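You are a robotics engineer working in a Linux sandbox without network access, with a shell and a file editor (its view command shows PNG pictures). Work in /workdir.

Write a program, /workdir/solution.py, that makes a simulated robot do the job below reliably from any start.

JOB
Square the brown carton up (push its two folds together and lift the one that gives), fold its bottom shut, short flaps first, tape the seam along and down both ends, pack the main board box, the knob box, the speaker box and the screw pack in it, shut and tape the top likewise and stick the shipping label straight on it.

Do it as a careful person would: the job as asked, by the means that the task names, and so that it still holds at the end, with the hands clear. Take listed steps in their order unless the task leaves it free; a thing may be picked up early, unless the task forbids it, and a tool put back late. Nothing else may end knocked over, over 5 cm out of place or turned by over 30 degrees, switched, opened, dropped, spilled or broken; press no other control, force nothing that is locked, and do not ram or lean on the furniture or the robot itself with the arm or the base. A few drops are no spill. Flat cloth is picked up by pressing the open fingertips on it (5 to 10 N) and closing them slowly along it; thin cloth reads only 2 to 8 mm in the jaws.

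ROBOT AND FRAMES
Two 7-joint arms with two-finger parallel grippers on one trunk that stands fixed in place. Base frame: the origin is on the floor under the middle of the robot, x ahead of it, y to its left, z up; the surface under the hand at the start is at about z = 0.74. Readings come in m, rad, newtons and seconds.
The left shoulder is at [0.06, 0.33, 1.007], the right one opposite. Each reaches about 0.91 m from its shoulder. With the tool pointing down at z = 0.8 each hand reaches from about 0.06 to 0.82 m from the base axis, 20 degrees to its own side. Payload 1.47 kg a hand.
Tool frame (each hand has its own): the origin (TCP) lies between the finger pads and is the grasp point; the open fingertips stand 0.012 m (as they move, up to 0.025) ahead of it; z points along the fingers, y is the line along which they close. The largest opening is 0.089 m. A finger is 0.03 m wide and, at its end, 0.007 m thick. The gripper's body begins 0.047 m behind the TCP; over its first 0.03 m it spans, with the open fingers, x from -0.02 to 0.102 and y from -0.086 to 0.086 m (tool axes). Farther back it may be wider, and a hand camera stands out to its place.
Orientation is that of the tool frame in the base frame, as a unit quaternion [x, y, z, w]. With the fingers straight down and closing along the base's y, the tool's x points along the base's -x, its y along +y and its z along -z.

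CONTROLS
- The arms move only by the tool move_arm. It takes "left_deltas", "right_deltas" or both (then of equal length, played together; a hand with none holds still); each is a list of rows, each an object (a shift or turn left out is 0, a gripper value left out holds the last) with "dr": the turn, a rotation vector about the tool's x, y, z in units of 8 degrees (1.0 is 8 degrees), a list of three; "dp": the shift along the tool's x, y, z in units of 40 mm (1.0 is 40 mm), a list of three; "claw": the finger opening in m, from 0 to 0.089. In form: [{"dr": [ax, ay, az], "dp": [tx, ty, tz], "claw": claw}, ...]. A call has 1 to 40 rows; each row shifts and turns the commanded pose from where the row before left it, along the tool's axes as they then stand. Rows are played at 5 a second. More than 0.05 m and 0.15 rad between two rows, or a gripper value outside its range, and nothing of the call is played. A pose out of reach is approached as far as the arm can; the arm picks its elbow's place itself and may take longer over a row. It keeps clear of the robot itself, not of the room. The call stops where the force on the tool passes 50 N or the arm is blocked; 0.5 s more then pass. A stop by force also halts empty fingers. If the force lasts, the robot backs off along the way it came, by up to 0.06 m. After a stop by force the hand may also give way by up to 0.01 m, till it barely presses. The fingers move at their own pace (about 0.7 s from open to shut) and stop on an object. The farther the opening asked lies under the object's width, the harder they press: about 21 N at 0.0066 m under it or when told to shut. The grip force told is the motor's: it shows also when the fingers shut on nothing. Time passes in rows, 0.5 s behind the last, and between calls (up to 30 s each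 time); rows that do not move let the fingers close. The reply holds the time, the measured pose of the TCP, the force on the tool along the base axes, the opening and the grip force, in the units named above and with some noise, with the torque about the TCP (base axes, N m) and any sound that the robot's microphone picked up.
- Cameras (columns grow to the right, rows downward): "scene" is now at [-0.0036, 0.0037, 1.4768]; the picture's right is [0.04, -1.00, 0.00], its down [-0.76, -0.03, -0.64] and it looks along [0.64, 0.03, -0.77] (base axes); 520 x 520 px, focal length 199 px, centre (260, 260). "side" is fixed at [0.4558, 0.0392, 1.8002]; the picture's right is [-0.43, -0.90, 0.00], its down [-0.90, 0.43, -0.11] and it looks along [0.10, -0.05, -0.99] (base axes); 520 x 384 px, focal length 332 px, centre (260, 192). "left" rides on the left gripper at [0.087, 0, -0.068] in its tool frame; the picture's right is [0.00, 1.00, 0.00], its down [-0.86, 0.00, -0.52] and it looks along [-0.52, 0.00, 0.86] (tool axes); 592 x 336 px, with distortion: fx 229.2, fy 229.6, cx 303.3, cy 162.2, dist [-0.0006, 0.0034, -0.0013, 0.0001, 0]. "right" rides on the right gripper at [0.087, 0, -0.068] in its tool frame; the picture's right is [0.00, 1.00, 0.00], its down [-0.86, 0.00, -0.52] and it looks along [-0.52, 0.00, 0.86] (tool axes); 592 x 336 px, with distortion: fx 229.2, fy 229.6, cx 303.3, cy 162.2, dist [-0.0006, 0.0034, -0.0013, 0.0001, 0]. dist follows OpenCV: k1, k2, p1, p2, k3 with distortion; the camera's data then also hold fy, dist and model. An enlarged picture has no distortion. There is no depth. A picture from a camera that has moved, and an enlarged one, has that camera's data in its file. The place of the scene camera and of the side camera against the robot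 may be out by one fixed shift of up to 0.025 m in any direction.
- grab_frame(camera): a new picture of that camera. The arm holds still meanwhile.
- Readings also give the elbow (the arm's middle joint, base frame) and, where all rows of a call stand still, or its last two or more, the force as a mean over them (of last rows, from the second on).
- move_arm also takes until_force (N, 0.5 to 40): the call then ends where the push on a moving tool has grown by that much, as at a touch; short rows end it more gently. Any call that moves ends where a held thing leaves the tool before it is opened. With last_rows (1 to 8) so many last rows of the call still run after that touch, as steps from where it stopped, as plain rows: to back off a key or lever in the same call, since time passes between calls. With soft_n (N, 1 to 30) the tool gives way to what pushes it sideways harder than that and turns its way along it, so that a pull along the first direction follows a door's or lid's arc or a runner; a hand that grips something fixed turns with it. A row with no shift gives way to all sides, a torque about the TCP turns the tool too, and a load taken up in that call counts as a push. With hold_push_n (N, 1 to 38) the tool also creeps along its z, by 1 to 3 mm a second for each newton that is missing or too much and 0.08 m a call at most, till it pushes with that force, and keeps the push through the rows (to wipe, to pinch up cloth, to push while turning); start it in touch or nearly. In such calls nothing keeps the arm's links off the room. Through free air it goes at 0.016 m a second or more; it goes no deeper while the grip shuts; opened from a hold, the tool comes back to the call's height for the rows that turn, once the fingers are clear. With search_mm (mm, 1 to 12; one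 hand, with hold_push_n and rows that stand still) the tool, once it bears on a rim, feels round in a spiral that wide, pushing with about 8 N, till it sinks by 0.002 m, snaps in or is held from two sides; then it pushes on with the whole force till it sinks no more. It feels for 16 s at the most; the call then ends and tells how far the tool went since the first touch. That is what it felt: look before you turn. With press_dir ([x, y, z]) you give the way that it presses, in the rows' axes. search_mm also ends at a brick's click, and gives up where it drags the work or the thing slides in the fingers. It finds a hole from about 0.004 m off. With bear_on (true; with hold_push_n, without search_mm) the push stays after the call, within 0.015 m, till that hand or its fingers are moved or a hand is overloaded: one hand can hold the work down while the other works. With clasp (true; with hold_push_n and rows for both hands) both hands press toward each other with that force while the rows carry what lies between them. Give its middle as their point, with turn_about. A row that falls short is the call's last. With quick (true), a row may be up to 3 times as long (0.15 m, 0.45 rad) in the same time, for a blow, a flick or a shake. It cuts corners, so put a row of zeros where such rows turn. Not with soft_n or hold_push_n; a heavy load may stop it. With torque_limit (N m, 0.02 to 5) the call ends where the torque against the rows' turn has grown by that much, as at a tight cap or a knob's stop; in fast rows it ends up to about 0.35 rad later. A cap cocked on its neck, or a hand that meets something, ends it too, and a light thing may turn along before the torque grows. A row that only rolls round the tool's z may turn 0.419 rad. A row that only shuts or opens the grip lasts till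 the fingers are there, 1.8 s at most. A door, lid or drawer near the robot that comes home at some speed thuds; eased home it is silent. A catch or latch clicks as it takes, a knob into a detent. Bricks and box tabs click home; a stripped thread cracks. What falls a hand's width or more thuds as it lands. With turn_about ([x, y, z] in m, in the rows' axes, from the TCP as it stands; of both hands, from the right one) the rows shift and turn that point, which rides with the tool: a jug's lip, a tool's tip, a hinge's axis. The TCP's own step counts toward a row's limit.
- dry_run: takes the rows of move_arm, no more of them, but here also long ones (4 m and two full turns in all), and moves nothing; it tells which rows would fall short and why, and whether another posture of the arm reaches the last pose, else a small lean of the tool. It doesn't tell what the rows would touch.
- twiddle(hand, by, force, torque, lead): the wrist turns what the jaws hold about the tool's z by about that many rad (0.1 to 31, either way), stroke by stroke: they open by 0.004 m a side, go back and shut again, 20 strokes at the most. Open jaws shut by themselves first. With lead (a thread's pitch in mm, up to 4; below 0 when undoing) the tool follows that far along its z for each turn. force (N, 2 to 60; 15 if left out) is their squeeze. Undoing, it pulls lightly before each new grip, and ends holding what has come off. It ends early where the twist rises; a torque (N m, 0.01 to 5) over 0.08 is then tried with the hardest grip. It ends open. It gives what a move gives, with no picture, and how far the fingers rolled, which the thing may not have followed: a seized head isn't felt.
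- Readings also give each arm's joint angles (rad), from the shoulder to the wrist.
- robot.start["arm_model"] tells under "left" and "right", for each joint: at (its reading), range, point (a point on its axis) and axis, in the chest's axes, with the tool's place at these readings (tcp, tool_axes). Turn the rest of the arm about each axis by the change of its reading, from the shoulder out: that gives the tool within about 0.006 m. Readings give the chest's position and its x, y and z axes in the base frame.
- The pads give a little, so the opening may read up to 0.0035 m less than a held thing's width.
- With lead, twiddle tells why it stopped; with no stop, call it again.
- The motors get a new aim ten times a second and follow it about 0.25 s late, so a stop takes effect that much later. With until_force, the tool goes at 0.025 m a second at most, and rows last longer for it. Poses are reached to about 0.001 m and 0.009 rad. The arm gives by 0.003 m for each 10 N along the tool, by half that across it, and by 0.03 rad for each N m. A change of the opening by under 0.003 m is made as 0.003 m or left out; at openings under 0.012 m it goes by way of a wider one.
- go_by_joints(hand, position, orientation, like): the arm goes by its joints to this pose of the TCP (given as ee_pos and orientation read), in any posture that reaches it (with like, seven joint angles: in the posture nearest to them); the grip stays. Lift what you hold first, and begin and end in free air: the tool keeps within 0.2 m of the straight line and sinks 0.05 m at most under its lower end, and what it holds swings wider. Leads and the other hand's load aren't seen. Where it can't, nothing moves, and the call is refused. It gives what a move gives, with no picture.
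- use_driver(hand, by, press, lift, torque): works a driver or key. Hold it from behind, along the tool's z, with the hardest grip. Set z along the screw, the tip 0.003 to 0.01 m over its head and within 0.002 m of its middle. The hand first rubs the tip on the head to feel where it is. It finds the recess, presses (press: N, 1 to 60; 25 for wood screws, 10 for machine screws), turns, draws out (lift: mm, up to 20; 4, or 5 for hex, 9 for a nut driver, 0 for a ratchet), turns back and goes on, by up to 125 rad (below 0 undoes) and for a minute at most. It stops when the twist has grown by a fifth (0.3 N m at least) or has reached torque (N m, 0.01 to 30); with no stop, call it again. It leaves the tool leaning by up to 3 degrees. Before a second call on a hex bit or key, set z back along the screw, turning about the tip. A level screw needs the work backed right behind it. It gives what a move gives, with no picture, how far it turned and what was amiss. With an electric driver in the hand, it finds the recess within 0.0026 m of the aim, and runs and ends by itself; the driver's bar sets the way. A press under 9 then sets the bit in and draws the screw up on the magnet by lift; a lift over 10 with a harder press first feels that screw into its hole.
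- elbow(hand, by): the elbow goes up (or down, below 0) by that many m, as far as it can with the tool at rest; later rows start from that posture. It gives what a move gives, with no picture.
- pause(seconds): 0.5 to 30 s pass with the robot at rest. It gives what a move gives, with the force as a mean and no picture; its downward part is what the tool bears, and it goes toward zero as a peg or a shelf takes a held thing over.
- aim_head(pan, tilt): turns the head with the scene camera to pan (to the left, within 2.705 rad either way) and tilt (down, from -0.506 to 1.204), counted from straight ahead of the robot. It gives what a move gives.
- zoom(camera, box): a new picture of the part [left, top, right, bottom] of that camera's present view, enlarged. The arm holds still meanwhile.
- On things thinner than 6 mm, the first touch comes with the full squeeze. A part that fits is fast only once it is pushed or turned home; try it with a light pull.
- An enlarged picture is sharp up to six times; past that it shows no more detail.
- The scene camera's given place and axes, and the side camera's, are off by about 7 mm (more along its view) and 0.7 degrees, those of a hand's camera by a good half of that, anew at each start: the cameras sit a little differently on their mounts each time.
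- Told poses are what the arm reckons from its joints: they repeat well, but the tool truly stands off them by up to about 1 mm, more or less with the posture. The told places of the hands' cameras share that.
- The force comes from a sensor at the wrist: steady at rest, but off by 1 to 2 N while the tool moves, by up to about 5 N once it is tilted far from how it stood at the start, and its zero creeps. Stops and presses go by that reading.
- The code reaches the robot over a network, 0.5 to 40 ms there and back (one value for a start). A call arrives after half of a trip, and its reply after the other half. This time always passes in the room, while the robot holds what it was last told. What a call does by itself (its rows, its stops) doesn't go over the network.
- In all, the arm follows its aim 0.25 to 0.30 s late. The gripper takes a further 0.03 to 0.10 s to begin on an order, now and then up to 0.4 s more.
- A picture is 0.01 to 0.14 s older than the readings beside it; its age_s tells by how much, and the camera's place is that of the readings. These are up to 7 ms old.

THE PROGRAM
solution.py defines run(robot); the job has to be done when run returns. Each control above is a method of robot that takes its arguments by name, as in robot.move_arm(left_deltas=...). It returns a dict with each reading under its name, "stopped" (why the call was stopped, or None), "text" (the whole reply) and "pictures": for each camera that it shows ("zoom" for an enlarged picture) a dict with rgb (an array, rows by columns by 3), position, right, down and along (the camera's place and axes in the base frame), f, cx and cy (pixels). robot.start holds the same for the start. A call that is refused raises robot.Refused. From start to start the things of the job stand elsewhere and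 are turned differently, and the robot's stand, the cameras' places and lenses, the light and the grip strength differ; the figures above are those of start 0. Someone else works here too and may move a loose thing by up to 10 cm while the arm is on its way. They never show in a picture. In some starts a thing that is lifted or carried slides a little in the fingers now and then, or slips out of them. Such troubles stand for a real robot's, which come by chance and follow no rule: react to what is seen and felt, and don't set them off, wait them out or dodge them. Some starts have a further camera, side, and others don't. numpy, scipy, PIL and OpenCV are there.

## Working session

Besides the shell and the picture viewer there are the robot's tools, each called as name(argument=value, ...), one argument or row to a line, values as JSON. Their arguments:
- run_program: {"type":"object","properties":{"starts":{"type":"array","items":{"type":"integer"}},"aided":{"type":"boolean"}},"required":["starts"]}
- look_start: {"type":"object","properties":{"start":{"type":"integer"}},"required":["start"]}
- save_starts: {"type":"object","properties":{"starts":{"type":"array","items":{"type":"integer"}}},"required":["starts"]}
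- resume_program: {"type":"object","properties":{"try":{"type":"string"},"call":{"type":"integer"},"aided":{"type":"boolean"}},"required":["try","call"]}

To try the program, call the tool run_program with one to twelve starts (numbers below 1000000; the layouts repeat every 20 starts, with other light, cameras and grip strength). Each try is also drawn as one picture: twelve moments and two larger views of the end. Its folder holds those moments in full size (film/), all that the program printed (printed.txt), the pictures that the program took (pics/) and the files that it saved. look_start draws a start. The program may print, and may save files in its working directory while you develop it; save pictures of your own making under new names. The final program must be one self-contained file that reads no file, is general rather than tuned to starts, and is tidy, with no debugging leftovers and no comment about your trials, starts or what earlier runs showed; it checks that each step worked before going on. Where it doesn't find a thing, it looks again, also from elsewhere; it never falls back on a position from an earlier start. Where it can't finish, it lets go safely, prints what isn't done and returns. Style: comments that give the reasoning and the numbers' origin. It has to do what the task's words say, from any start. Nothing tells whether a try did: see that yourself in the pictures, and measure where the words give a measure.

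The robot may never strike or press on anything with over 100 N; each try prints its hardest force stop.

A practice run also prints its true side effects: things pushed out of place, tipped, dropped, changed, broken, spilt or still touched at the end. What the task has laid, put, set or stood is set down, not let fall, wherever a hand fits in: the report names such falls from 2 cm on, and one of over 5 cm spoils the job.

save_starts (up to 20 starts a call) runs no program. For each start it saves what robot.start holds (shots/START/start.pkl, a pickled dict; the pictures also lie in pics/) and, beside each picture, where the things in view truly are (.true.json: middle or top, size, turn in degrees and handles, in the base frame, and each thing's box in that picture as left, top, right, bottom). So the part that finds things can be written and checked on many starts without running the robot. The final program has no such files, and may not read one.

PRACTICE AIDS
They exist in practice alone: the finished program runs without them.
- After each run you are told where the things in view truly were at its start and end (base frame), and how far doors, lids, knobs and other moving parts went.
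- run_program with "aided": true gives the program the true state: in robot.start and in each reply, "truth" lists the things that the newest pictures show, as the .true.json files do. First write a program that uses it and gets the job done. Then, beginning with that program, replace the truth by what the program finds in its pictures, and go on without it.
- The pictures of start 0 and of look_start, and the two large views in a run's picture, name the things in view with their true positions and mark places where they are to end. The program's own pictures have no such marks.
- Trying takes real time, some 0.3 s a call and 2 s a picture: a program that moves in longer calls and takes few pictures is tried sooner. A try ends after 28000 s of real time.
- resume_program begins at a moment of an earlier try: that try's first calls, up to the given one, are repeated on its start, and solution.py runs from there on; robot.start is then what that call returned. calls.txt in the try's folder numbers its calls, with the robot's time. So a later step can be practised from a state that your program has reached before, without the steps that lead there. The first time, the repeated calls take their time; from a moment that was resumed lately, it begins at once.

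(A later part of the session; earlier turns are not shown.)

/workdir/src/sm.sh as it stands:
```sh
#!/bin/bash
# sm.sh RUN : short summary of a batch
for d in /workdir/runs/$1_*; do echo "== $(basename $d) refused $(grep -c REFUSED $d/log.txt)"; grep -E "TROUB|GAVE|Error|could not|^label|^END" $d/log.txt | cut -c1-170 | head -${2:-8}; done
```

run_program(
  starts=[3,7,9,15,30,31,36,38,21,22,25,26],
  aided=true,
)

```text
start 3: the program ran to its end; ended at 816 s after 409 calls; force stops 0; side effects: none; picture: runs/061_start3/film.png
truly, at the start (base frame, m): brown carton middle [0.512, -0.069, 0.742], turned -86.0 degrees; main board box middle [0.407, 0.149, 0.753], turned -165.0 degrees; brown carton inside top [0.47, -0.072, 0.833], turned -86.0 degrees; knob box middle [0.34, 0.277, 0.754], turned 74.0 degrees; speaker box middle [0.468, 0.273, 0.755], turned 73.0 degrees; screw pack middle [0.397, 0.357, 0.756], turned 126.0 degrees; shipping label middle [0.615, 0.185, 0.815], turned -113.0 degrees; label feeder middle [0.639, 0.174, 0.777], turned -113.0 degrees; brown carton back bottom flap middle [0.432, -0.256, 0.752], turned to 0.0 degrees (shut 90.0, open 0.0); brown carton front bottom flap middle [0.418, -0.076, 0.742], turned to 0.0 degrees (shut 90.0, open 0.0); brown carton left bottom flap middle [0.42, -0.051, 0.749], turned to 0.0 degrees (shut 90.0, open 0.0); brown carton back wall middle [0.526, -0.248, 0.752], turned to 178.0 degrees (shut 90.0, open 0.0); brown carton left wall middle [0.51, -0.044, 0.749], turned to 2.0 degrees (shut 90.0, open 0.0); brown carton left top flap middle [0.6, -0.037, 0.749], turned to 0.0 degrees (shut 90.0, open 0.0); brown carton back top flap middle [0.619, -0.241, 0.752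], turned to 0.0 degrees (shut 90.0, open 0.0); brown carton front top flap middle [0.605, -0.062, 0.742], turned to 0.0 degrees (shut 90.0, open 0.0)
truly, at the end (base frame, m): brown carton middle [0.29, -0.243, 0.879], turned 2.0 degrees; main board box middle [0.407, 0.149, 0.753], turned -165.0 degrees; brown carton inside top [0.286, -0.151, 0.921], turned 2.0 degrees; knob box middle [0.34, 0.277, 0.754], turned 74.0 degrees; speaker box middle [0.468, 0.273, 0.755], turned 73.0 degrees; screw pack middle [0.397, 0.357, 0.756], turned 126.0 degrees; shipping label middle [0.615, 0.185, 0.815], turned -113.0 degrees; brown carton front bottom flap middle [0.288, -0.197, 0.927], turned to 90.3 degrees (shut 90.0, open 0.0); brown carton right bottom flap middle [0.36, -0.147, 0.923], turned to 90.0 degrees (shut 90.0, open 0.0); blue tape gun middle [0.521, -0.532, 0.769], turned 23.0 degrees; brown carton left bottom flap middle [0.218, -0.155, 0.923], turned to 90.0 degrees (shut 90.0, open 0.0); brown carton front top flap middle [0.29, -0.242, 0.785], turned to 1.3 degrees (shut 90.0, open 0.0); brown carton right wall middle [0.406, -0.147, 0.879], turned to 88.4 degrees (shut 90.0, open 0.0); brown carton back bottom flap middle [0.29, -0.105, 0.927], turned to 90.2 degrees (shut 90.0, open 0.0); brown carton left wall middle [0.172, -0.155, 0.879], turned to 88.4 degrees (shut 90.0, open 0.0)
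truly, parts that move: brown carton back bottom flap turns from 90 (shut) to 0 (open) degrees: 0 at the start, -0.1 to 90.3 on the way, 90.2 at the end; brown carton front bottom flap turns from 90 (shut) to 0 (open) degrees: 0 at the start, -0.1 to 90.3 on the way, 90.3 at the end; brown carton left bottom flap turns from 90 (shut) to 0 (open) degrees: 0 at the start, 0 to 111.4 on the way, 90 at the end; brown carton back wall turns from 90 (shut) to 0 (open) degrees: 178 at the start, 45 to 178 on the way, 91.6 at the end; brown carton left wall turns from 90 (shut) to 0 (open) degrees: 2 at the start, 2 to 135 on the way, 88.4 at the end; brown carton left top flap turns from 90 (shut) to 0 (open) degrees: 0 at the start, -0.5 to 0 on the way, -0.4 at the end; brown carton back top flap turns from 90 (shut) to 0 (open) degrees: 0 at the start, -3.4 to 1.2 on the way, -1.2 at the end; brown carton front top flap turns from 90 (shut) to 0 (open) degrees: 0 at the start, 0 to 4.3 on the way, 1.3 at the end

start 7: the program ran to its end; ended at 1226 s after 612 calls; force stops 0; side effects: none; picture: runs/061_start7/film.png
truly, at the start (base frame, m): brown carton middle [0.624, -0.137, 0.742], turned -86.0 degrees; main board box middle [0.508, 0.041, 0.753], turned -172.0 degrees; brown carton inside top [0.582, -0.14, 0.833], turned -86.0 degrees; knob box middle [0.533, 0.179, 0.754], turned -113.0 degrees; speaker box middle [0.619, 0.043, 0.755], turned 177.0 degrees; screw pack middle [0.651, 0.241, 0.756], turned -29.0 degrees; shipping label middle [0.7, 0.091, 0.815], turned -92.0 degrees; brown carton back bottom flap middle [0.542, -0.323, 0.752], turned to 0.0 degrees (shut 90.0, open 0.0); brown carton back wall middle [0.636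, -0.317, 0.752], turned to 178.0 degrees (shut 90.0, open 0.0); brown carton front bottom flap middle [0.53, -0.144, 0.742], turned to 0.0 degrees (shut 90.0, open 0.0); brown carton left bottom flap middle [0.532, -0.118, 0.749], turned to 0.0 degrees (shut 90.0, open 0.0); brown carton left wall middle [0.622, -0.112, 0.749], turned to 2.0 degrees (shut 90.0, open 0.0); brown carton back top flap middle [0.729, -0.31, 0.752], turned to 0.0 degrees (shut 90.0, open 0.0); brown carton front top flap middle [0.717, -0.131, 0.742], turned to 0.0 degrees (shut 90.0, open 0.0); brown carton left top flap middle [0.712, -0.106, 0.749], turned to 0.0 degrees (shut 90.0, open 0.0); label feeder middle [0.726, 0.09, 0.777], turned -92.0 degrees
truly, at the end (base frame, m): brown carton middle [0.525, -0.295, 0.79], turned -180.0 degrees; main board box middle [0.58, -0.265, 0.76], turned -88.0 degrees; brown carton inside top [0.524, -0.203, 0.748], turned -180.0 degrees; knob box middle [0.474, -0.272, 0.761], turned -90.0 degrees; speaker box middle [0.561, -0.193, 0.762], turned 1.0 degrees; screw pack middle [0.489, -0.194, 0.764], turned 24.0 degrees; shipping label middle [0.523, -0.165, 0.841], turned -89.0 degrees; brown carton front top flap middle [0.525, -0.249, 0.838], turned to 90.1 degrees (shut 90.0, open 0.0); brown carton right top flap middle [0.452, -0.203, 0.834], turned to 89.9 degrees (shut 90.0, open 0.0); brown carton right wall middle [0.406, -0.204, 0.79], turned to 88.8 degrees (shut 90.0, open 0.0); brown carton back top flap middle [0.521, -0.157, 0.838], turned to 90.2 degrees (shut 90.0, open 0.0); brown carton left top flap middle [0.594, -0.203, 0.834], turned to 89.9 degrees (shut 90.0, open 0.0)
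truly, parts that move: brown carton back bottom flap turns from 90 (shut) to 0 (open) degrees: 0 at the start, -1.4 to 90.3 on the way, 90 at the end; brown carton back wall turns from 90 (shut) to 0 (open) degrees: 178 at the start, 45 to 178 on the way, 91.2 at the end; brown carton front bottom flap turns from 90 (shut) to 0 (open) degrees: 0 at the start, -0.1 to 90.3 on the way, 90 at the end; brown carton left bottom flap turns from 90 (shut) to 0 (open) degrees: 0 at the start, 0 to 110 on the way, 89.7 at the end; brown carton left wall turns from 90 (shut) to 0 (open) degrees: 2 at the start, 2 to 135 on the way, 88.8 at the end; brown carton back top flap turns from 90 (shut) to 0 (open) degrees: 0 at the start, -1.7 to 90.3 on the way, 90.2 at the end; brown carton front top flap turns from 90 (shut) to 0 (open) degrees: 0 at the start, -0.7 to 90.3 on the way, 90.1 at the end; brown carton left top flap turns from 90 (shut) to 0 (open) degrees: 0 at the start, 0 to 111.7 on the way, 89.9 at the end

start 9: the program ran to its end; ended at 1115 s after 925 calls; force stops 0; side effects: none; picture: runs/061_start9/film.png
truly, at the start (base frame, m): brown carton middle [0.461, -0.155, 0.742], turned -74.0 degrees; main board box middle [0.414, 0.068, 0.753], turned -162.0 degrees; brown carton inside top [0.42, -0.167, 0.833], turned -74.0 degrees; knob box middle [0.395, 0.207, 0.754], turned 44.0 degrees; speaker box middle [0.507, 0.119, 0.755], turned 10.0 degrees; screw pack middle [0.62, 0.224, 0.756], turned 134.0 degrees; shipping label middle [0.644, 0.073, 0.815], turned -115.0 degrees; brown carton left bottom flap middle [0.367, -0.156, 0.749], turned to 0.0 degrees (shut 90.0, open 0.0); brown carton front bottom flap middle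 [0.371, -0.181, 0.742], turned to 0.0 degrees (shut 90.0, open 0.0); brown carton left wall middle [0.454, -0.131, 0.749], turned to 2.0 degrees (shut 90.0, open 0.0); brown carton back bottom flap middle [0.42, -0.354, 0.752], turned to 0.0 degrees (shut 90.0, open 0.0); brown carton back wall middle [0.511, -0.328, 0.752], turned to 178.0 degrees (shut 90.0, open 0.0); brown carton left top flap middle [0.54, -0.106, 0.749], turned to 0.0 degrees (shut 90.0, open 0.0); label feeder middle [0.668, 0.062, 0.777], turned -115.0 degrees; brown carton front top flap middle [0.551, -0.129, 0.742], turned to 0.0 degrees (shut 90.0, open 0.0); brown carton back top flap middle [0.601, -0.302, 0.752], turned to 0.0 degrees (shut 90.0, open 0.0)
truly, at the end (base frame, m): brown carton middle [0.505, -0.295, 0.79], turned -180.0 degrees; main board box middle [0.553, -0.264, 0.76], turned -89.0 degrees; brown carton inside top [0.504, -0.203, 0.748], turned -180.0 degrees; knob box middle [0.448, -0.268, 0.761], turned 87.0 degrees; speaker box middle [0.538, -0.19, 0.762], turned -180.0 degrees; screw pack middle [0.466, -0.187, 0.764], turned 95.0 degrees; shipping label middle [0.505, -0.167, 0.84], turned -90.0 degrees; brown carton front top flap middle [0.505, -0.249, 0.838], turned to 90.1 degrees (shut 90.0, open 0.0); brown carton right top flap middle [0.43, -0.202, 0.834], turned to 89.9 degrees (shut 90.0, open 0.0); blue tape gun middle [0.584, -0.508, 0.769], turned 18.0 degrees; brown carton right wall middle [0.384, -0.204, 0.79], turned to 87.9 degrees (shut 90.0, open 0.0); brown carton left top flap middle [0.572, -0.204, 0.834], turned to 89.9 degrees (shut 90.0, open 0.0); brown carton back top flap middle [0.498, -0.157, 0.838], turned to 90.2 degrees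 (shut 90.0, open 0.0)
truly, parts that move: brown carton left bottom flap turns from 90 (shut) to 0 (open) degrees: 0 at the start, 0 to 112.3 on the way, 89.7 at the end; brown carton front bottom flap turns from 90 (shut) to 0 (open) degrees: 0 at the start, 0 to 90.3 on the way, 90 at the end; brown carton left wall turns from 90 (shut) to 0 (open) degrees: 2 at the start, 2 to 135 on the way, 87.9 at the end; brown carton back bottom flap turns from 90 (shut) to 0 (open) degrees: 0 at the start, -0.3 to 90.3 on the way, 90 at the end; brown carton back wall turns from 90 (shut) to 0 (open) degrees: 178 at the start, 45 to 178 on the way, 92.1 at the end; brown carton left top flap turns from 90 (shut) to 0 (open) degrees: 0 at the start, 0 to 111 on the way, 89.9 at the end; brown carton front top flap turns from 90 (shut) to 0 (open) degrees: 0 at the start, -0.5 to 90.3 on the way, 90.1 at the end; brown carton back top flap turns from 90 (shut) to 0 (open) degrees: 0 at the start, -1.9 to 90.3 on the way, 90.2 at the end

start 15: the program ran to its end; ended at 396 s after 212 calls; force stops 0; side effects: none; picture: runs/061_start15/film.png
truly, at the start (base frame, m): brown carton middle [0.336, -0.066, 0.742], turned -90.0 degrees; main board box middle [0.3, 0.107, 0.753], turned -89.0 degrees; brown carton inside top [0.294, -0.067, 0.833], turned -90.0 degrees; knob box middle [0.306, 0.235, 0.754], turned -64.0 degrees; speaker box middle [0.509, 0.259, 0.755], turned 135.0 degrees; screw pack middle [0.441, 0.155, 0.756], turned -120.0 degrees; shipping label middle [0.594, 0.109, 0.815], turned -65.0 degrees; brown carton back top flap middle [0.43, -0.246, 0.752], turned to 0.0 degrees (shut 90.0, open 0.0); brown carton front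 top flap middle [0.43, -0.066, 0.742], turned to 0.0 degrees (shut 90.0, open 0.0); brown carton left top flap middle [0.426, -0.041, 0.749], turned to 0.0 degrees (shut 90.0, open 0.0); brown carton back wall middle [0.336, -0.246, 0.752], turned to 178.0 degrees (shut 90.0, open 0.0); label feeder middle [0.618, 0.12, 0.777], turned -65.0 degrees; brown carton left wall middle [0.336, -0.041, 0.749], turned to 2.0 degrees (shut 90.0, open 0.0); brown carton back bottom flap middle [0.242, -0.246, 0.752], turned to 0.0 degrees (shut 90.0, open 0.0); brown carton left bottom flap middle [0.246, -0.041, 0.749], turned to 0.0 degrees (shut 90.0, open 0.0); brown carton front bottom flap middle [0.242, -0.067, 0.742], turned to 0.0 degrees (shut 90.0, open 0.0)
truly, at the end (base frame, m): brown carton middle [0.368, -0.045, 0.742], turned -97.0 degrees; main board box middle [0.42, 0.279, 0.753], turned 0.0 degrees; brown carton inside top [0.326, -0.04, 0.833], turned -97.0 degrees; knob box middle [0.306, 0.235, 0.754], turned -64.0 degrees; speaker box middle [0.509, 0.259, 0.755], turned 135.0 degrees; screw pack middle [0.441, 0.155, 0.756], turned -120.0 degrees; shipping label middle [0.594, 0.109, 0.815], turned -65.0 degrees; blue tape gun middle [0.466, -0.527, 0.769], turned 4.0 degrees; brown carton back wall middle [0.346, -0.217, 0.794], turned to 164.3 degrees (shut 90.0, open 0.0); brown carton back top flap middle [0.44, -0.229, 0.794], turned to 0.0 degrees (shut 90.0, open 0.0); brown carton right top flap middle [0.432, -0.257, 0.766], turned to -0.0 degrees (shut 90.0, open 0.0); brown carton right wall middle [0.343, -0.246, 0.766], turned to 15.7 degrees (shut 90.0, open 0.0); brown carton back bottom flap middle [0.253, -0.206, 0.794], turned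 to 0.0 degrees (shut 90.0, open 0.0); brown carton right bottom flap middle [0.254, -0.235, 0.766], turned to -0.0 degrees (shut 90.0, open 0.0)
truly, parts that move: brown carton back top flap turns from 90 (shut) to 0 (open) degrees: 0 at the start, 0 to 0 on the way, 0 at the end; brown carton front top flap turns from 90 (shut) to 0 (open) degrees: 0 at the start, 0 to 0.1 on the way, 0 at the end; brown carton left top flap turns from 90 (shut) to 0 (open) degrees: 0 at the start, 0 to 0 on the way, 0 at the end; brown carton back wall turns from 90 (shut) to 0 (open) degrees: 178 at the start, 45 to 178 on the way, 164.3 at the end; brown carton left wall turns from 90 (shut) to 0 (open) degrees: 2 at the start, 2 to 135 on the way, 15.7 at the end; brown carton back bottom flap turns from 90 (shut) to 0 (open) degrees: 0 at the start, 0 to 0 on the way, 0 at the end; brown carton left bottom flap turns from 90 (shut) to 0 (open) degrees: 0 at the start, 0 to 0 on the way, 0 at the end; brown carton front bottom flap turns from 90 (shut) to 0 (open) degrees: 0 at the start, 0 to 0.6 on the way, 0.6 at the end

start 30: the program ran to its end; ended at 1270 s after 642 calls; force stops 0; side effects: none; picture: runs/061_start30/film.png
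truly, at the start (base frame, m): brown carton middle [0.445, -0.116, 0.742], turned -88.0 degrees; main board box middle [0.423, 0.09, 0.753], turned 17.0 degrees; brown carton inside top [0.403, -0.117, 0.833], turned -88.0 degrees; knob box middle [0.45, 0.229, 0.754], turned 26.0 degrees; speaker box middle [0.584, 0.296, 0.755], turned 97.0 degrees; screw pack middle [0.566, 0.136, 0.756], turned -119.0 degrees; shipping label middle [0.676, 0.129, 0.815], turned -84.0 degrees; brown carton left wall middle [0.444, -0.091, 0.749], turned to 2.0 degrees (shut 90.0, open 0.0); brown carton left bottom flap middle [0.354, -0.094, 0.749], turned to 0.0 degrees (shut 90.0, open 0.0); brown carton front bottom flap middle [0.351, -0.119, 0.742], turned to 0.0 degrees (shut 90.0, open 0.0); brown carton left top flap middle [0.534, -0.087, 0.749], turned to 0.0 degrees (shut 90.0, open 0.0); brown carton front top flap middle [0.539, -0.112, 0.742], turned to 0.0 degrees (shut 90.0, open 0.0); brown carton back wall middle [0.452, -0.295, 0.752], turned to 178.0 degrees (shut 90.0, open 0.0); brown carton back bottom flap middle [0.358, -0.299, 0.752], turned to 0.0 degrees (shut 90.0, open 0.0); brown carton back top flap middle [0.546, -0.292, 0.752], turned to 0.0 degrees (shut 90.0, open 0.0); label feeder middle [0.702, 0.131, 0.777], turned -84.0 degrees
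truly, at the end (base frame, m): brown carton middle [0.5, -0.261, 0.79], turned -180.0 degrees; main board box middle [0.554, -0.231, 0.76], turned 92.0 degrees; knob box middle [0.448, -0.236, 0.761], turned 87.0 degrees; speaker box middle [0.537, -0.157, 0.762], turned -90.0 degrees; screw pack middle [0.464, -0.156, 0.764], turned -136.0 degrees; shipping label middle [0.656, 0.126, 0.813], turned -84.0 degrees; brown carton front top flap middle [0.5, -0.215, 0.838], turned to 90.1 degrees (shut 90.0, open 0.0); brown carton right top flap middle [0.429, -0.169, 0.834], turned to 89.9 degrees (shut 90.0, open 0.0); blue tape gun middle [0.584, -0.572, 0.769], turned -13.0 degrees; brown carton right wall middle [0.383, -0.169, 0.79], turned to 89.9 degrees (shut 90.0, open 0.0)
truly, parts that move: brown carton left wall turns from 90 (shut) to 0 (open) degrees: 2 at the start, 2 to 135 on the way, 89.9 at the end; brown carton left bottom flap turns from 90 (shut) to 0 (open) degrees: 0 at the start, 0 to 110.7 on the way, 89.7 at the end; brown carton front bottom flap turns from 90 (shut) to 0 (open) degrees: 0 at the start, 0 to 90.3 on the way, 90 at the end; brown carton left top flap turns from 90 (shut) to 0 (open) degrees: 0 at the start, 0 to 111.9 on the way, 89.9 at the end; brown carton front top flap turns from 90 (shut) to 0 (open) degrees: 0 at the start, -0.2 to 90.3 on the way, 90.1 at the end; brown carton back wall turns from 90 (shut) to 0 (open) degrees: 178 at the start, 45 to 178 on the way, 90.1 at the end; brown carton back bottom flap turns from 90 (shut) to 0 (open) degrees: 0 at the start, 0 to 90.3 on the way, 90 at the end; brown carton back top flap turns from 90 (shut) to 0 (open) degrees: 0 at the start, -1.9 to 90.3 on the way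, 90.1 at the end

start 31: the program ran to its end; ended at 1129 s after 552 calls; force stops 0; side effects: none; picture: runs/061_start31/film.png
truly, at the start (base frame, m): brown carton middle [0.467, -0.184, 0.742], turned -81.0 degrees; main board box middle [0.401, 0.021, 0.753], turned -3.0 degrees; brown carton inside top [0.426, -0.19, 0.833], turned -81.0 degrees; knob box middle [0.482, 0.156, 0.754], turned -1.0 degrees; speaker box middle [0.378, 0.182, 0.755], turned -172.0 degrees; screw pack middle [0.698, -0.109, 0.756], turned 134.0 degrees; shipping label middle [0.587, 0.092, 0.815], turned -59.0 degrees; label feeder middle [0.609, 0.106, 0.777], turned -59.0 degrees; brown carton left bottom flap middle [0.375, -0.173, 0.749], turned to 0.0 degrees (shut 90.0, open 0.0); brown carton front bottom flap middle [0.375, -0.198, 0.742], turned to 0.0 degrees (shut 90.0, open 0.0); brown carton left wall middle [0.464, -0.159, 0.749], turned to 2.0 degrees (shut 90.0, open 0.0); brown carton back bottom flap middle [0.402, -0.376, 0.752], turned to 0.0 degrees (shut 90.0, open 0.0); brown carton back wall middle [0.495, -0.361, 0.752], turned to 178.0 degrees (shut 90.0, open 0.0); brown carton left top flap middle [0.552, -0.145, 0.749], turned to 0.0 degrees (shut 90.0, open 0.0); brown carton front top flap middle [0.56, -0.169, 0.742], turned to 0.0 degrees (shut 90.0, open 0.0); brown carton back top flap middle [0.588, -0.347, 0.752], turned to 0.0 degrees (shut 90.0, open 0.0)
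truly, at the end (base frame, m): brown carton middle [0.502, -0.296, 0.79], turned 180.0 degrees; main board box middle [0.553, -0.268, 0.76], turned 91.0 degrees; brown carton inside top [0.503, -0.205, 0.748], turned 180.0 degrees; knob box middle [0.451, -0.273, 0.761], turned -91.0 degrees; speaker box middle [0.538, -0.195, 0.762], turned 0.0 degrees; screw pack middle [0.464, -0.19, 0.764], turned 114.0 degrees; shipping label middle [0.587, 0.092, 0.815], turned -59.0 degrees; brown carton front top flap middle [0.503, -0.251, 0.838], turned to 90.2 degrees (shut 90.0, open 0.0); brown carton right top flap middle [0.431, -0.203, 0.834], turned to 90.0 degrees (shut 90.0, open 0.0); brown carton right wall middle [0.385, -0.204, 0.79], turned to 89.2 degrees (shut 90.0, open 0.0); brown carton left top flap middle [0.573, -0.206, 0.834], turned to 90.0 degrees (shut 90.0, open 0.0); brown carton back top flap middle [0.501, -0.158, 0.838], turned to 90.2 degrees (shut 90.0, open 0.0); blue tape gun middle [0.625, -0.572, 0.769], turned 15.0 degrees; brown carton front bottom flap middle [0.503, -0.251, 0.742], turned to 90.0 degrees (shut 90.0, open 0.0)
truly, parts that move: brown carton left bottom flap turns from 90 (shut) to 0 (open) degrees: 0 at the start, 0 to 111.9 on the way, 89.8 at the end; brown carton front bottom flap turns from 90 (shut) to 0 (open) degrees: 0 at the start, 0 to 90.3 on the way, 90 at the end; brown carton left wall turns from 90 (shut) to 0 (open) degrees: 2 at the start, 2 to 135 on the way, 89.2 at the end; brown carton back bottom flap turns from 90 (shut) to 0 (open) degrees: 0 at the start, 0 to 90.3 on the way, 90 at the end; brown carton back wall turns from 90 (shut) to 0 (open) degrees: 178 at the start, 45 to 178 on the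 way, 90.8 at the end; brown carton left top flap turns from 90 (shut) to 0 (open) degrees: 0 at the start, 0 to 110.9 on the way, 90 at the end; brown carton front top flap turns from 90 (shut) to 0 (open) degrees: 0 at the start, -0.2 to 90.3 on the way, 90.2 at the end; brown carton back top flap turns from 90 (shut) to 0 (open) degrees: 0 at the start, -2.3 to 90.3 on the way, 90.2 at the end

start 36: the program ran to its end; ended at 835 s after 425 calls; force stops 0; side effects: none; picture: runs/061_start36/film.png
truly, at the start (base frame, m): brown carton middle [0.569, -0.183, 0.742], turned -80.0 degrees; main board box middle [0.43, 0.048, 0.753], turned -45.0 degrees; brown carton inside top [0.527, -0.19, 0.833], turned -80.0 degrees; knob box middle [0.457, 0.232, 0.754], turned 145.0 degrees; speaker box middle [0.542, 0.131, 0.755], turned 90.0 degrees; screw pack middle [0.542, 0.044, 0.756], turned 1.0 degrees; shipping label middle [0.69, 0.075, 0.815], turned -100.0 degrees; brown carton left bottom flap middle [0.476, -0.174, 0.749], turned to 0.0 degrees (shut 90.0, open 0.0); label feeder middle [0.716, 0.07, 0.777], turned -100.0 degrees; brown carton front bottom flap middle [0.476, -0.199, 0.742], turned to 0.0 degrees (shut 90.0, open 0.0); brown carton back bottom flap middle [0.506, -0.376, 0.752], turned to 0.0 degrees (shut 90.0, open 0.0); brown carton left wall middle [0.565, -0.159, 0.749], turned to 2.0 degrees (shut 90.0, open 0.0); brown carton back wall middle [0.599, -0.361, 0.752], turned to 178.0 degrees (shut 90.0, open 0.0); brown carton left top flap middle [0.653, -0.144, 0.749], turned to 0.0 degrees (shut 90.0, open 0.0)
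truly, at the end (base frame, m): brown carton middle [0.345, -0.135, 0.79], turned 89.0 degrees; main board box middle [0.374, -0.187, 0.76], turned 1.0 degrees; brown carton inside top [0.437, -0.136, 0.748], turned 89.0 degrees; knob box middle [0.369, -0.084, 0.761], turned -1.0 degrees; speaker box middle [0.446, -0.17, 0.762], turned 179.0 degrees; screw pack middle [0.447, -0.099, 0.764], turned -164.0 degrees; shipping label middle [0.69, 0.075, 0.815], turned -100.0 degrees; brown carton left top flap middle [0.435, -0.251, 0.88], turned to -0.0 degrees (shut 90.0, open 0.0); brown carton left wall middle [0.435, -0.251, 0.79], turned to 88.8 degrees (shut 90.0, open 0.0); brown carton front top flap middle [0.344, -0.135, 0.884], turned to -1.5 degrees (shut 90.0, open 0.0); brown carton back top flap middle [0.529, -0.134, 0.884], turned to -0.1 degrees (shut 90.0, open 0.0)
truly, parts that move: brown carton left bottom flap turns from 90 (shut) to 0 (open) degrees: 0 at the start, 0 to 109.6 on the way, 89.7 at the end; brown carton front bottom flap turns from 90 (shut) to 0 (open) degrees: 0 at the start, -0.1 to 90.3 on the way, 90 at the end; brown carton back bottom flap turns from 90 (shut) to 0 (open) degrees: 0 at the start, 0 to 90.3 on the way, 90 at the end; brown carton left wall turns from 90 (shut) to 0 (open) degrees: 2 at the start, 2 to 135 on the way, 88.8 at the end; brown carton back wall turns from 90 (shut) to 0 (open) degrees: 178 at the start, 45 to 178 on the way, 91.2 at the end; brown carton left top flap turns from 90 (shut) to 0 (open) degrees: 0 at the start, 0 to 0 on the way, -0 at the end; brown carton right bottom flap turns from 90 (shut) to 0 (open) degrees: -0 at the start, -0 to 113.2 on the way, 89.7 at the end; brown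 carton front top flap turns from 90 (shut) to 0 (open) degrees: 0 at the start, -2 to 3.7 on the way, -1.5 at the end

start 38: the program ran to its end; ended at 682 s after 337 calls; force stops 0; side effects: none; picture: runs/061_start38/film.png
truly, at the start (base frame, m): brown carton middle [0.565, -0.2, 0.742], turned -90.0 degrees; main board box middle [0.519, -0.019, 0.753], turned 153.0 degrees; brown carton inside top [0.523, -0.2, 0.833], turned -90.0 degrees; knob box middle [0.47, 0.095, 0.754], turned -87.0 degrees; speaker box middle [0.455, 0.163, 0.755], turned 162.0 degrees; screw pack middle [0.539, 0.165, 0.756], turned 124.0 degrees; shipping label middle [0.685, 0.04, 0.815], turned -90.0 degrees; brown carton left bottom flap middle [0.475, -0.175, 0.749], turned to 0.0 degrees (shut 90.0, open 0.0); brown carton front bottom flap middle [0.471, -0.2, 0.742], turned to 0.0 degrees (shut 90.0, open 0.0); brown carton left wall middle [0.565, -0.175, 0.749], turned to 2.0 degrees (shut 90.0, open 0.0); brown carton back bottom flap middle [0.471, -0.38, 0.752], turned to 0.0 degrees (shut 90.0, open 0.0); label feeder middle [0.711, 0.04, 0.777], turned -90.0 degrees; brown carton back wall middle [0.565, -0.38, 0.752], turned to 178.0 degrees (shut 90.0, open 0.0); brown carton left top flap middle [0.655, -0.175, 0.749], turned to 0.0 degrees (shut 90.0, open 0.0); brown carton front top flap middle [0.659, -0.2, 0.742], turned to 0.0 degrees (shut 90.0, open 0.0); brown carton back top flap middle [0.659, -0.38, 0.752], turned to 0.0 degrees (shut 90.0, open 0.0)
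truly, at the end (base frame, m): brown carton middle [0.38, -0.138, 0.79], turned 90.0 degrees; main board box middle [0.41, -0.189, 0.76], turned -179.0 degrees; brown carton inside top [0.471, -0.138, 0.748], turned 90.0 degrees; knob box middle [0.47, 0.095, 0.754], turned -87.0 degrees; speaker box middle [0.455, 0.165, 0.755], turned 164.0 degrees; screw pack middle [0.539, 0.165, 0.756], turned 124.0 degrees; shipping label middle [0.685, 0.04, 0.815], turned -90.0 degrees; brown carton left top flap middle [0.472, -0.254, 0.88], turned to -0.0 degrees (shut 90.0, open 0.0); brown carton left wall middle [0.472, -0.254, 0.79], turned to 89.5 degrees (shut 90.0, open 0.0); brown carton front top flap middle [0.38, -0.138, 0.884], turned to -0.1 degrees (shut 90.0, open 0.0); blue tape gun middle [0.589, -0.626, 0.769], turned 10.0 degrees
truly, parts that move: brown carton left bottom flap turns from 90 (shut) to 0 (open) degrees: 0 at the start, 0 to 111.7 on the way, 89.7 at the end; brown carton front bottom flap turns from 90 (shut) to 0 (open) degrees: 0 at the start, 0 to 90.3 on the way, 90 at the end; brown carton left wall turns from 90 (shut) to 0 (open) degrees: 2 at the start, 2 to 135 on the way, 89.5 at the end; brown carton back bottom flap turns from 90 (shut) to 0 (open) degrees: 0 at the start, -0.2 to 90.3 on the way, 90 at the end; brown carton back wall turns from 90 (shut) to 0 (open) degrees: 178 at the start, 45 to 178 on the way, 90.5 at the end; brown carton left top flap turns from 90 (shut) to 0 (open) degrees: 0 at the start, 0 to 0 on the way, -0 at the end; brown carton front top flap turns from 90 (shut) to 0 (open) degrees: 0 at the start, -0.1 to 3.4 on the way, -0.1 at the end; brown carton back top flap turns from 90 (shut) to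 0 (open) degrees: 0 at the start, -1.7 to 1.2 on the way, -0.4 at the end

start 21: the program ran to its end; ended at 1046 s after 522 calls; force stops 0; side effects: none; picture: runs/061_start21/film.png
truly, at the start (base frame, m): brown carton middle [0.566, -0.121, 0.742], turned -90.0 degrees; main board box middle [0.506, 0.11, 0.753], turned 9.0 degrees; brown carton inside top [0.524, -0.121, 0.833], turned -90.0 degrees; knob box middle [0.499, 0.247, 0.754], turned 131.0 degrees; speaker box middle [0.591, 0.06, 0.755], turned -120.0 degrees; screw pack middle [0.595, 0.273, 0.756], turned -153.0 degrees; shipping label middle [0.725, 0.14, 0.815], turned -62.0 degrees; brown carton left bottom flap middle [0.476, -0.096, 0.749], turned to 0.0 degrees (shut 90.0, open 0.0); brown carton front bottom flap middle [0.472, -0.121, 0.742], turned to 0.0 degrees (shut 90.0, open 0.0); brown carton left wall middle [0.566, -0.096, 0.749], turned to 2.0 degrees (shut 90.0, open 0.0); brown carton back bottom flap middle [0.473, -0.301, 0.752], turned to 0.0 degrees (shut 90.0, open 0.0); label feeder middle [0.748, 0.152, 0.777], turned -62.0 degrees; brown carton left top flap middle [0.656, -0.095, 0.749], turned to 0.0 degrees (shut 90.0, open 0.0); brown carton back wall middle [0.567, -0.301, 0.752], turned to 178.0 degrees (shut 90.0, open 0.0); brown carton front top flap middle [0.66, -0.121, 0.742], turned to 0.0 degrees (shut 90.0, open 0.0)
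truly, at the end (base frame, m): brown carton middle [0.534, -0.26, 0.79], turned 180.0 degrees; main board box middle [0.584, -0.23, 0.76], turned -88.0 degrees; brown carton inside top [0.535, -0.168, 0.748], turned 180.0 degrees; knob box middle [0.481, -0.236, 0.761], turned 88.0 degrees; speaker box middle [0.569, -0.158, 0.762], turned 0.0 degrees; screw pack middle [0.497, -0.159, 0.764], turned -76.0 degrees; shipping label middle [0.725, 0.14, 0.815], turned -62.0 degrees; brown carton front top flap middle [0.534, -0.215, 0.838], turned to 90.2 degrees (shut 90.0, open 0.0); brown carton right top flap middle [0.46, -0.166, 0.834], turned to 90.0 degrees (shut 90.0, open 0.0); brown carton right wall middle [0.415, -0.168, 0.79], turned to 87.9 degrees (shut 90.0, open 0.0)
truly, parts that move: brown carton left bottom flap turns from 90 (shut) to 0 (open) degrees: 0 at the start, 0 to 109.3 on the way, 89.8 at the end; brown carton front bottom flap turns from 90 (shut) to 0 (open) degrees: 0 at the start, -0.2 to 90.3 on the way, 90 at the end; brown carton left wall turns from 90 (shut) to 0 (open) degrees: 2 at the start, 2 to 135 on the way, 87.9 at the end; brown carton back bottom flap turns from 90 (shut) to 0 (open) degrees: 0 at the start, -1.3 to 90.3 on the way, 90 at the end; brown carton left top flap turns from 90 (shut) to 0 (open) degrees: 0 at the start, 0 to 111.5 on the way, 90 at the end; brown carton back wall turns from 90 (shut) to 0 (open) degrees: 178 at the start, 45 to 178 on the way, 92.1 at the end; brown carton front top flap turns from 90 (shut) to 0 (open) degrees: 0 at the start, -0.3 to 90.3 on the way, 90.2 at the end; brown carton right bottom flap turns from 90 (shut) to 0 (open) degrees: -0 at the start, -0 to 109.7 on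 the way, 89.8 at the end

start 22: the program ran to its end; ended at 1153 s after 561 calls; force stops 0; side effects: none; picture: runs/061_start22/film.png
truly, at the start (base frame, m): brown carton middle [0.475, -0.155, 0.742], turned -81.0 degrees; main board box middle [0.473, 0.063, 0.753], turned 20.0 degrees; brown carton inside top [0.433, -0.161, 0.833], turned -81.0 degrees; knob box middle [0.55, 0.209, 0.754], turned -59.0 degrees; speaker box middle [0.704, 0.267, 0.755], turned -123.0 degrees; screw pack middle [0.609, 0.072, 0.756], turned 85.0 degrees; shipping label middle [0.685, 0.14, 0.815], turned -90.0 degrees; brown carton left bottom flap middle [0.382, -0.143, 0.749], turned to 0.0 degrees (shut 90.0, open 0.0); brown carton front bottom flap middle [0.382, -0.169, 0.742], turned to 0.0 degrees (shut 90.0, open 0.0); brown carton left wall middle [0.471, -0.13, 0.749], turned to 2.0 degrees (shut 90.0, open 0.0); brown carton back bottom flap middle [0.409, -0.346, 0.752], turned to 0.0 degrees (shut 90.0, open 0.0); brown carton back wall middle [0.502, -0.332, 0.752], turned to 178.0 degrees (shut 90.0, open 0.0); pad board middle [0.64, 0.845, 0.747], turned -90.0 degrees; brown carton left top flap middle [0.56, -0.116, 0.749], turned to 0.0 degrees (shut 90.0, open 0.0); brown carton front top flap middle [0.568, -0.141, 0.742], turned to 0.0 degrees (shut 90.0, open 0.0); brown carton back top flap middle [0.594, -0.319, 0.752], turned to 0.0 degrees (shut 90.0, open 0.0)
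truly, at the end (base frame, m): brown carton middle [0.5, -0.261, 0.79], turned 180.0 degrees; main board box middle [0.556, -0.231, 0.76], turned 92.0 degrees; brown carton inside top [0.5, -0.169, 0.748], turned 180.0 degrees; knob box middle [0.446, -0.238, 0.761], turned -90.0 degrees; speaker box middle [0.534, -0.159, 0.762], turned 1.0 degrees; screw pack middle [0.464, -0.16, 0.764], turned -138.0 degrees; shipping label middle [0.497, -0.133, 0.84], turned -89.0 degrees; brown carton front top flap middle [0.5, -0.215, 0.838], turned to 90.1 degrees (shut 90.0, open 0.0); brown carton right top flap middle [0.426, -0.168, 0.834], turned to 89.9 degrees (shut 90.0, open 0.0); blue tape gun middle [0.586, -0.563, 0.769], turned 16.0 degrees; brown carton right wall middle [0.38, -0.169, 0.79], turned to 88.3 degrees (shut 90.0, open 0.0)
truly, parts that move: brown carton left bottom flap turns from 90 (shut) to 0 (open) degrees: 0 at the start, 0 to 112 on the way, 89.7 at the end; brown carton front bottom flap turns from 90 (shut) to 0 (open) degrees: 0 at the start, -0.3 to 90.3 on the way, 90 at the end; brown carton left wall turns from 90 (shut) to 0 (open) degrees: 2 at the start, 2 to 135 on the way, 88.3 at the end; brown carton back bottom flap turns from 90 (shut) to 0 (open) degrees: 0 at the start, -0.1 to 90.3 on the way, 90 at the end; brown carton back wall turns from 90 (shut) to 0 (open) degrees: 178 at the start, 45 to 178 on the way, 91.7 at the end; brown carton left top flap turns from 90 (shut) to 0 (open) degrees: 0 at the start, 0 to 111.7 on the way, 89.9 at the end; brown carton front top flap turns from 90 (shut) to 0 (open) degrees: 0 at the start, -0.2 to 90.3 on the way, 90.1 at the end; brown carton back top flap turns from 90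 (shut) to 0 (open) degrees: 0 at the start, -1.7 to 90.3 on the way, 90.2 at the end

start 25: the program ran to its end; ended at 1138 s after 592 calls; force stops 0; side effects: none; picture: runs/061_start25/film.png
truly, at the start (base frame, m): brown carton middle [0.514, -0.086, 0.742], turned -88.0 degrees; main board box middle [0.456, 0.124, 0.753], turned -83.0 degrees; brown carton inside top [0.472, -0.087, 0.833], turned -88.0 degrees; knob box middle [0.385, 0.24, 0.754], turned -177.0 degrees; speaker box middle [0.591, 0.246, 0.755], turned -108.0 degrees; screw pack middle [0.449, 0.292, 0.756], turned 6.0 degrees; shipping label middle [0.615, 0.126, 0.815], turned -86.0 degrees; brown carton left bottom flap middle [0.423, -0.064, 0.749], turned to 0.0 degrees (shut 90.0, open 0.0); brown carton front bottom flap middle [0.42, -0.089, 0.742], turned to 0.0 degrees (shut 90.0, open 0.0); brown carton left wall middle [0.513, -0.061, 0.749], turned to 2.0 degrees (shut 90.0, open 0.0); brown carton back bottom flap middle [0.425, -0.269, 0.752], turned to 0.0 degrees (shut 90.0, open 0.0); brown carton back wall middle [0.519, -0.266, 0.752], turned to 178.0 degrees (shut 90.0, open 0.0); brown carton left top flap middle [0.603, -0.058, 0.749], turned to 0.0 degrees (shut 90.0, open 0.0); brown carton front top flap middle [0.607, -0.083, 0.742], turned to 0.0 degrees (shut 90.0, open 0.0); brown carton back top flap middle [0.613, -0.263, 0.752], turned to 0.0 degrees (shut 90.0, open 0.0); label feeder middle [0.641, 0.128, 0.777], turned -86.0 degrees
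truly, at the end (base frame, m): brown carton middle [0.505, -0.296, 0.79], turned 180.0 degrees; main board box middle [0.558, -0.265, 0.76], turned 93.0 degrees; brown carton inside top [0.505, -0.204, 0.748], turned 180.0 degrees; knob box middle [0.456, -0.27, 0.761], turned -91.0 degrees; speaker box middle [0.543, -0.192, 0.762], turned 0.0 degrees; screw pack middle [0.468, -0.192, 0.764], turned 13.0 degrees; shipping label middle [0.592, 0.123, 0.813], turned -86.0 degrees; brown carton front top flap middle [0.505, -0.25, 0.838], turned to 90.1 degrees (shut 90.0, open 0.0); blue tape gun middle [0.517, -0.487, 0.769], turned 5.0 degrees; brown carton right top flap middle [0.432, -0.203, 0.834], turned to 89.9 degrees (shut 90.0, open 0.0); brown carton right wall middle [0.386, -0.204, 0.79], turned to 88.4 degrees (shut 90.0, open 0.0); brown carton left top flap middle [0.574, -0.205, 0.834], turned to 89.9 degrees (shut 90.0, open 0.0); brown carton back top flap middle [0.501, -0.158, 0.838], turned to 90.2 degrees (shut 90.0, open 0.0)
truly, parts that move: brown carton left bottom flap turns from 90 (shut) to 0 (open) degrees: 0 at the start, 0 to 111.4 on the way, 89.7 at the end; brown carton front bottom flap turns from 90 (shut) to 0 (open) degrees: 0 at the start, 0 to 90.3 on the way, 90 at the end; brown carton left wall turns from 90 (shut) to 0 (open) degrees: 2 at the start, 2 to 135 on the way, 88.4 at the end; brown carton back bottom flap turns from 90 (shut) to 0 (open) degrees: 0 at the start, -0.1 to 90.3 on the way, 90 at the end; brown carton back wall turns from 90 (shut) to 0 (open) degrees: 178 at the start, 45 to 178 on the way, 91.6 at the end; brown carton left top flap turns from 90 (shut) to 0 (open) degrees: 0 at the start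, 0 to 112.3 on the way, 89.9 at the end; brown carton front top flap turns from 90 (shut) to 0 (open) degrees: 0 at the start, -0.1 to 90.3 on the way, 90.1 at the end; brown carton back top flap turns from 90 (shut) to 0 (open) degrees: 0 at the start, -2.3 to 90.3 on the way, 90.2 at the end

start 26: the program ran to its end; ended at 1189 s after 577 calls; force stops 0; side effects: none; picture: runs/061_start26/film.png
truly, at the start (base frame, m): brown carton middle [0.565, -0.2, 0.742], turned -90.0 degrees; main board box middle [0.556, 0.012, 0.753], turned -115.0 degrees; brown carton inside top [0.523, -0.2, 0.833], turned -90.0 degrees; knob box middle [0.413, -0.016, 0.754], turned 176.0 degrees; speaker box middle [0.653, 0.169, 0.755], turned 11.0 degrees; screw pack middle [0.578, 0.17, 0.756], turned 109.0 degrees; shipping label middle [0.685, 0.04, 0.815], turned -90.0 degrees; brown carton left bottom flap middle [0.475, -0.175, 0.749], turned to 0.0 degrees (shut 90.0, open 0.0); brown carton front bottom flap middle [0.471, -0.2, 0.742], turned to 0.0 degrees (shut 90.0, open 0.0); brown carton back bottom flap middle [0.471, -0.38, 0.752], turned to 0.0 degrees (shut 90.0, open 0.0); label feeder middle [0.711, 0.04, 0.777], turned -90.0 degrees; brown carton left wall middle [0.565, -0.175, 0.749], turned to 2.0 degrees (shut 90.0, open 0.0); brown carton back wall middle [0.565, -0.38, 0.752], turned to 178.0 degrees (shut 90.0, open 0.0); brown carton left top flap middle [0.655, -0.175, 0.749], turned to 0.0 degrees (shut 90.0, open 0.0); brown carton front top flap middle [0.659, -0.2, 0.742], turned to 0.0 degrees (shut 90.0, open 0.0)
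truly, at the end (base frame, m): brown carton middle [0.501, -0.261, 0.79], turned 179.0 degrees; main board box middle [0.552, -0.233, 0.76], turned 90.0 degrees; brown carton inside top [0.502, -0.169, 0.748], turned 179.0 degrees; knob box middle [0.452, -0.237, 0.761], turned -92.0 degrees; speaker box middle [0.536, -0.161, 0.762], turned 89.0 degrees; screw pack middle [0.467, -0.158, 0.764], turned 103.0 degrees; shipping label middle [0.503, -0.132, 0.84], turned -90.0 degrees; brown carton front top flap middle [0.501, -0.215, 0.838], turned to 90.1 degrees (shut 90.0, open 0.0); brown carton right top flap middle [0.429, -0.168, 0.834], turned to 89.9 degrees (shut 90.0, open 0.0); blue tape gun middle [0.588, -0.626, 0.769], turned 10.0 degrees; brown carton right wall middle [0.383, -0.168, 0.79], turned to 88.9 degrees (shut 90.0, open 0.0)
truly, parts that move: brown carton left bottom flap turns from 90 (shut) to 0 (open) degrees: 0 at the start, 0 to 109.7 on the way, 89.7 at the end; brown carton front bottom flap turns from 90 (shut) to 0 (open) degrees: 0 at the start, -0.2 to 90.3 on the way, 90 at the end; brown carton back bottom flap turns from 90 (shut) to 0 (open) degrees: 0 at the start, 0 to 90.3 on the way, 90 at the end; brown carton left wall turns from 90 (shut) to 0 (open) degrees: 2 at the start, 2 to 135 on the way, 88.9 at the end; brown carton back wall turns from 90 (shut) to 0 (open) degrees: 178 at the start, 45 to 178 on the way, 91.1 at the end; brown carton left top flap turns from 90 (shut) to 0 (open) degrees: 0 at the start, 0 to 111.5 on the way, 89.9 at the end; brown carton front top flap turns from 90 (shut) to 0 (open) degrees: 0 at the start, -0.3 to 90.3 on the way, 90.1 at the end; brown carton right bottom flap turns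 from 90 (shut) to 0 (open) degrees: -0 at the start, -0 to 113.1 on the way, 89.7 at the end
```

```bash
cd /workdir/src; ./sm.sh 061
```

```text
== 061_start15 refused 0
TROUBLE call 100 the hands do not meet the carton run/tip_up/carry/expect
TROUBLE call 151 the hands do not meet the carton run/tip_up/carry/expect
TROUBLE call 202 the hands do not meet the carton run/tip_up/carry/expect
GAVE UP
END call 212 t=396 cpu=84 ([0.368, -0.045, 0.742], -97.0, 0) bbf=0.0 btf=0.0 bw=164.3
== 061_start21 refused 0
TROUBLE call 485 the label has been moved run/peel_label/expect
TROUBLE call 500 the label has been moved run/peel_label/expect
TROUBLE call 515 the label has been moved run/peel_label/expect
GAVE UP
END call 522 t=1046 cpu=100 ([0.534, -0.26, 0.79], 180.0, 90) ftf=90.2
== 061_start22 refused 0
TROUBLE call 223 the gun came down on something run/<lambda>/put_gun/move_gun/set_down
label (array([-1.2,  0.3,  0. ]), array([0. , 0. , 1.5])) 1.0
END call 561 t=1152 cpu=138 ([0.5, -0.261, 0.79], 180.0, 90) ftf=90.1 rtf=89.9 rw=88.3
== 061_start25 refused 0
label (array([0., 0., 0.]), array([0., 0., 0.])) 0.0
TROUBLE call 544 the label does not lie straight on the carton run/rub_label/expect
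label (array([0., 0., 0.]), array([0., 0., 0.])) 0.0
TROUBLE call 566 the label does not lie straight on the carton run/rub_label/expect
label (array([0., 0., 0.]), array([0., 0., 0.])) 0.0
TROUBLE call 588 the label does not lie straight on the carton run/rub_label/expect
GAVE UP
END call 592 t=1138 cpu=112 ([0.505, -0.296, 0.79], 180.0, 90) btf=90.2 ftf=90.1 ltf=89.9 rtf=89.9 rw=88.4
== 061_start26 refused 0
TROUBLE call 347 the speaker box is not where it was run/<lambda>/pack/take/expect
label (array([-3.9, -0.8,  0. ]), array([0. , 0. , 0.7])) 1.0
END call 577 t=1188 cpu=135 ([0.501, -0.261, 0.79], 179.0, 90) ftf=90.1 rtf=89.9 rw=88.9
== 061_start3 refused 13
TROUBLE call 213 the gun slipped out of the fingers run/tape/run_gun/move/play/call/call
TROUBLE call 311 a move ended early: right hand out of reach, approached as far as the arm can: row 11 (row 11: the arm would meet the robot's body; short by 0.004 m and 
TROUBLE call 395 the roller does not bear on the carton as it should run/tape/run_gun/bear/expect
GAVE UP
END call 409 t=816 cpu=133 ([0.29, -0.243, 0.879], 2.0, 90) bbf=90.2 fbf=90.3 ftf=1.3 lbf=90.0 lw=88.4
== 061_start30 refused 0
TROUBLE call 174 the gun slipped out of the fingers run/tape/run_gun/reach/transit/move/play/call/call
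label (array([0., 0., 0.]), array([0., 0., 0.])) 0.0
TROUBLE call 594 the label does not lie straight on the carton run/rub_label/expect
label (array([0., 0., 0.]), array([0., 0., 0.])) 0.0
TROUBLE call 616 the label does not lie straight on the carton run/rub_label/expect
label (array([0., 0., 0.]), array([0., 0., 0.])) 0.0
TROUBLE call 638 the label does not lie straight on the carton run/rub_label/expect
GAVE UP
== 061_start31 refused 0
TROUBLE call 515 the label has been moved run/peel_label/expect
TROUBLE call 530 the label has been moved run/peel_label/expect
TROUBLE call 545 the label has been moved run/peel_label/expect
GAVE UP
END call 552 t=1129 cpu=145 ([0.502, -0.296, 0.79], 180.0, 90) btf=90.2 fbf=90.0 ftf=90.2 ltf=90.0
== 061_start36 refused 0
TROUBLE call 395 the carton has been moved run/fold_short_flaps/swing/approach/expect
TROUBLE call 404 the carton has been moved run/fold_short_flaps/swing/approach/expect
TROUBLE call 418 the carton did not follow the hand run/fold_short_flaps/swing/expect
GAVE UP
END call 425 t=835 cpu=110 ([0.345, -0.135, 0.79], 89.0, 90) btf=-0.1 ftf=-1.5 ltf=-0.0 lw=88.8
== 061_start38 refused 0
TROUBLE call 298 the fingers met something at the knob box run/<lambda>/pack/take/lift/expect
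TROUBLE call 314 the fingers met something at the knob box run/<lambda>/pack/take/lift/expect
TROUBLE call 330 the fingers met something at the knob box run/<lambda>/pack/take/lift/expect
GAVE UP
END call 337 t=682 cpu=91 ([0.38, -0.138, 0.79], 90.0, 90) ftf=-0.1 ltf=-0.0 lw=89.5
== 061_start7 refused 0
TROUBLE call 328 the speaker box is not where it was run/<lambda>/pack/take/expect
TROUBLE call 456 the gun slipped out of the fingers run/tape/run_gun/reach/transit/move/play/call/call
label (array([-2.2, -1.3,  0. ]), array([0. , 0. , 0.4])) 1.0
END call 612 t=1225 cpu=142 ([0.525, -0.295, 0.79], -180.0, 90) btf=90.2 ftf=90.1 ltf=89.9 rtf=89.9 rw=88.8
== 061_start9 refused 380
TROUBLE call 600 the left hand finds no clear way run/lay_label/approach/park/reach
The left hand could not get clear: the left hand finds no clear way
The left hand could not get clear: the left hand finds no clear way
label (array([-5.6, -0.1,  0. ]), array([ 0. ,  0. , -0.2])) 1.0
END call 925 t=1114 cpu=117 ([0.505, -0.295, 0.79], -180.0, 90) btf=90.2 ftf=90.1 ltf=89.9 rtf=89.9 rw=87.9
```

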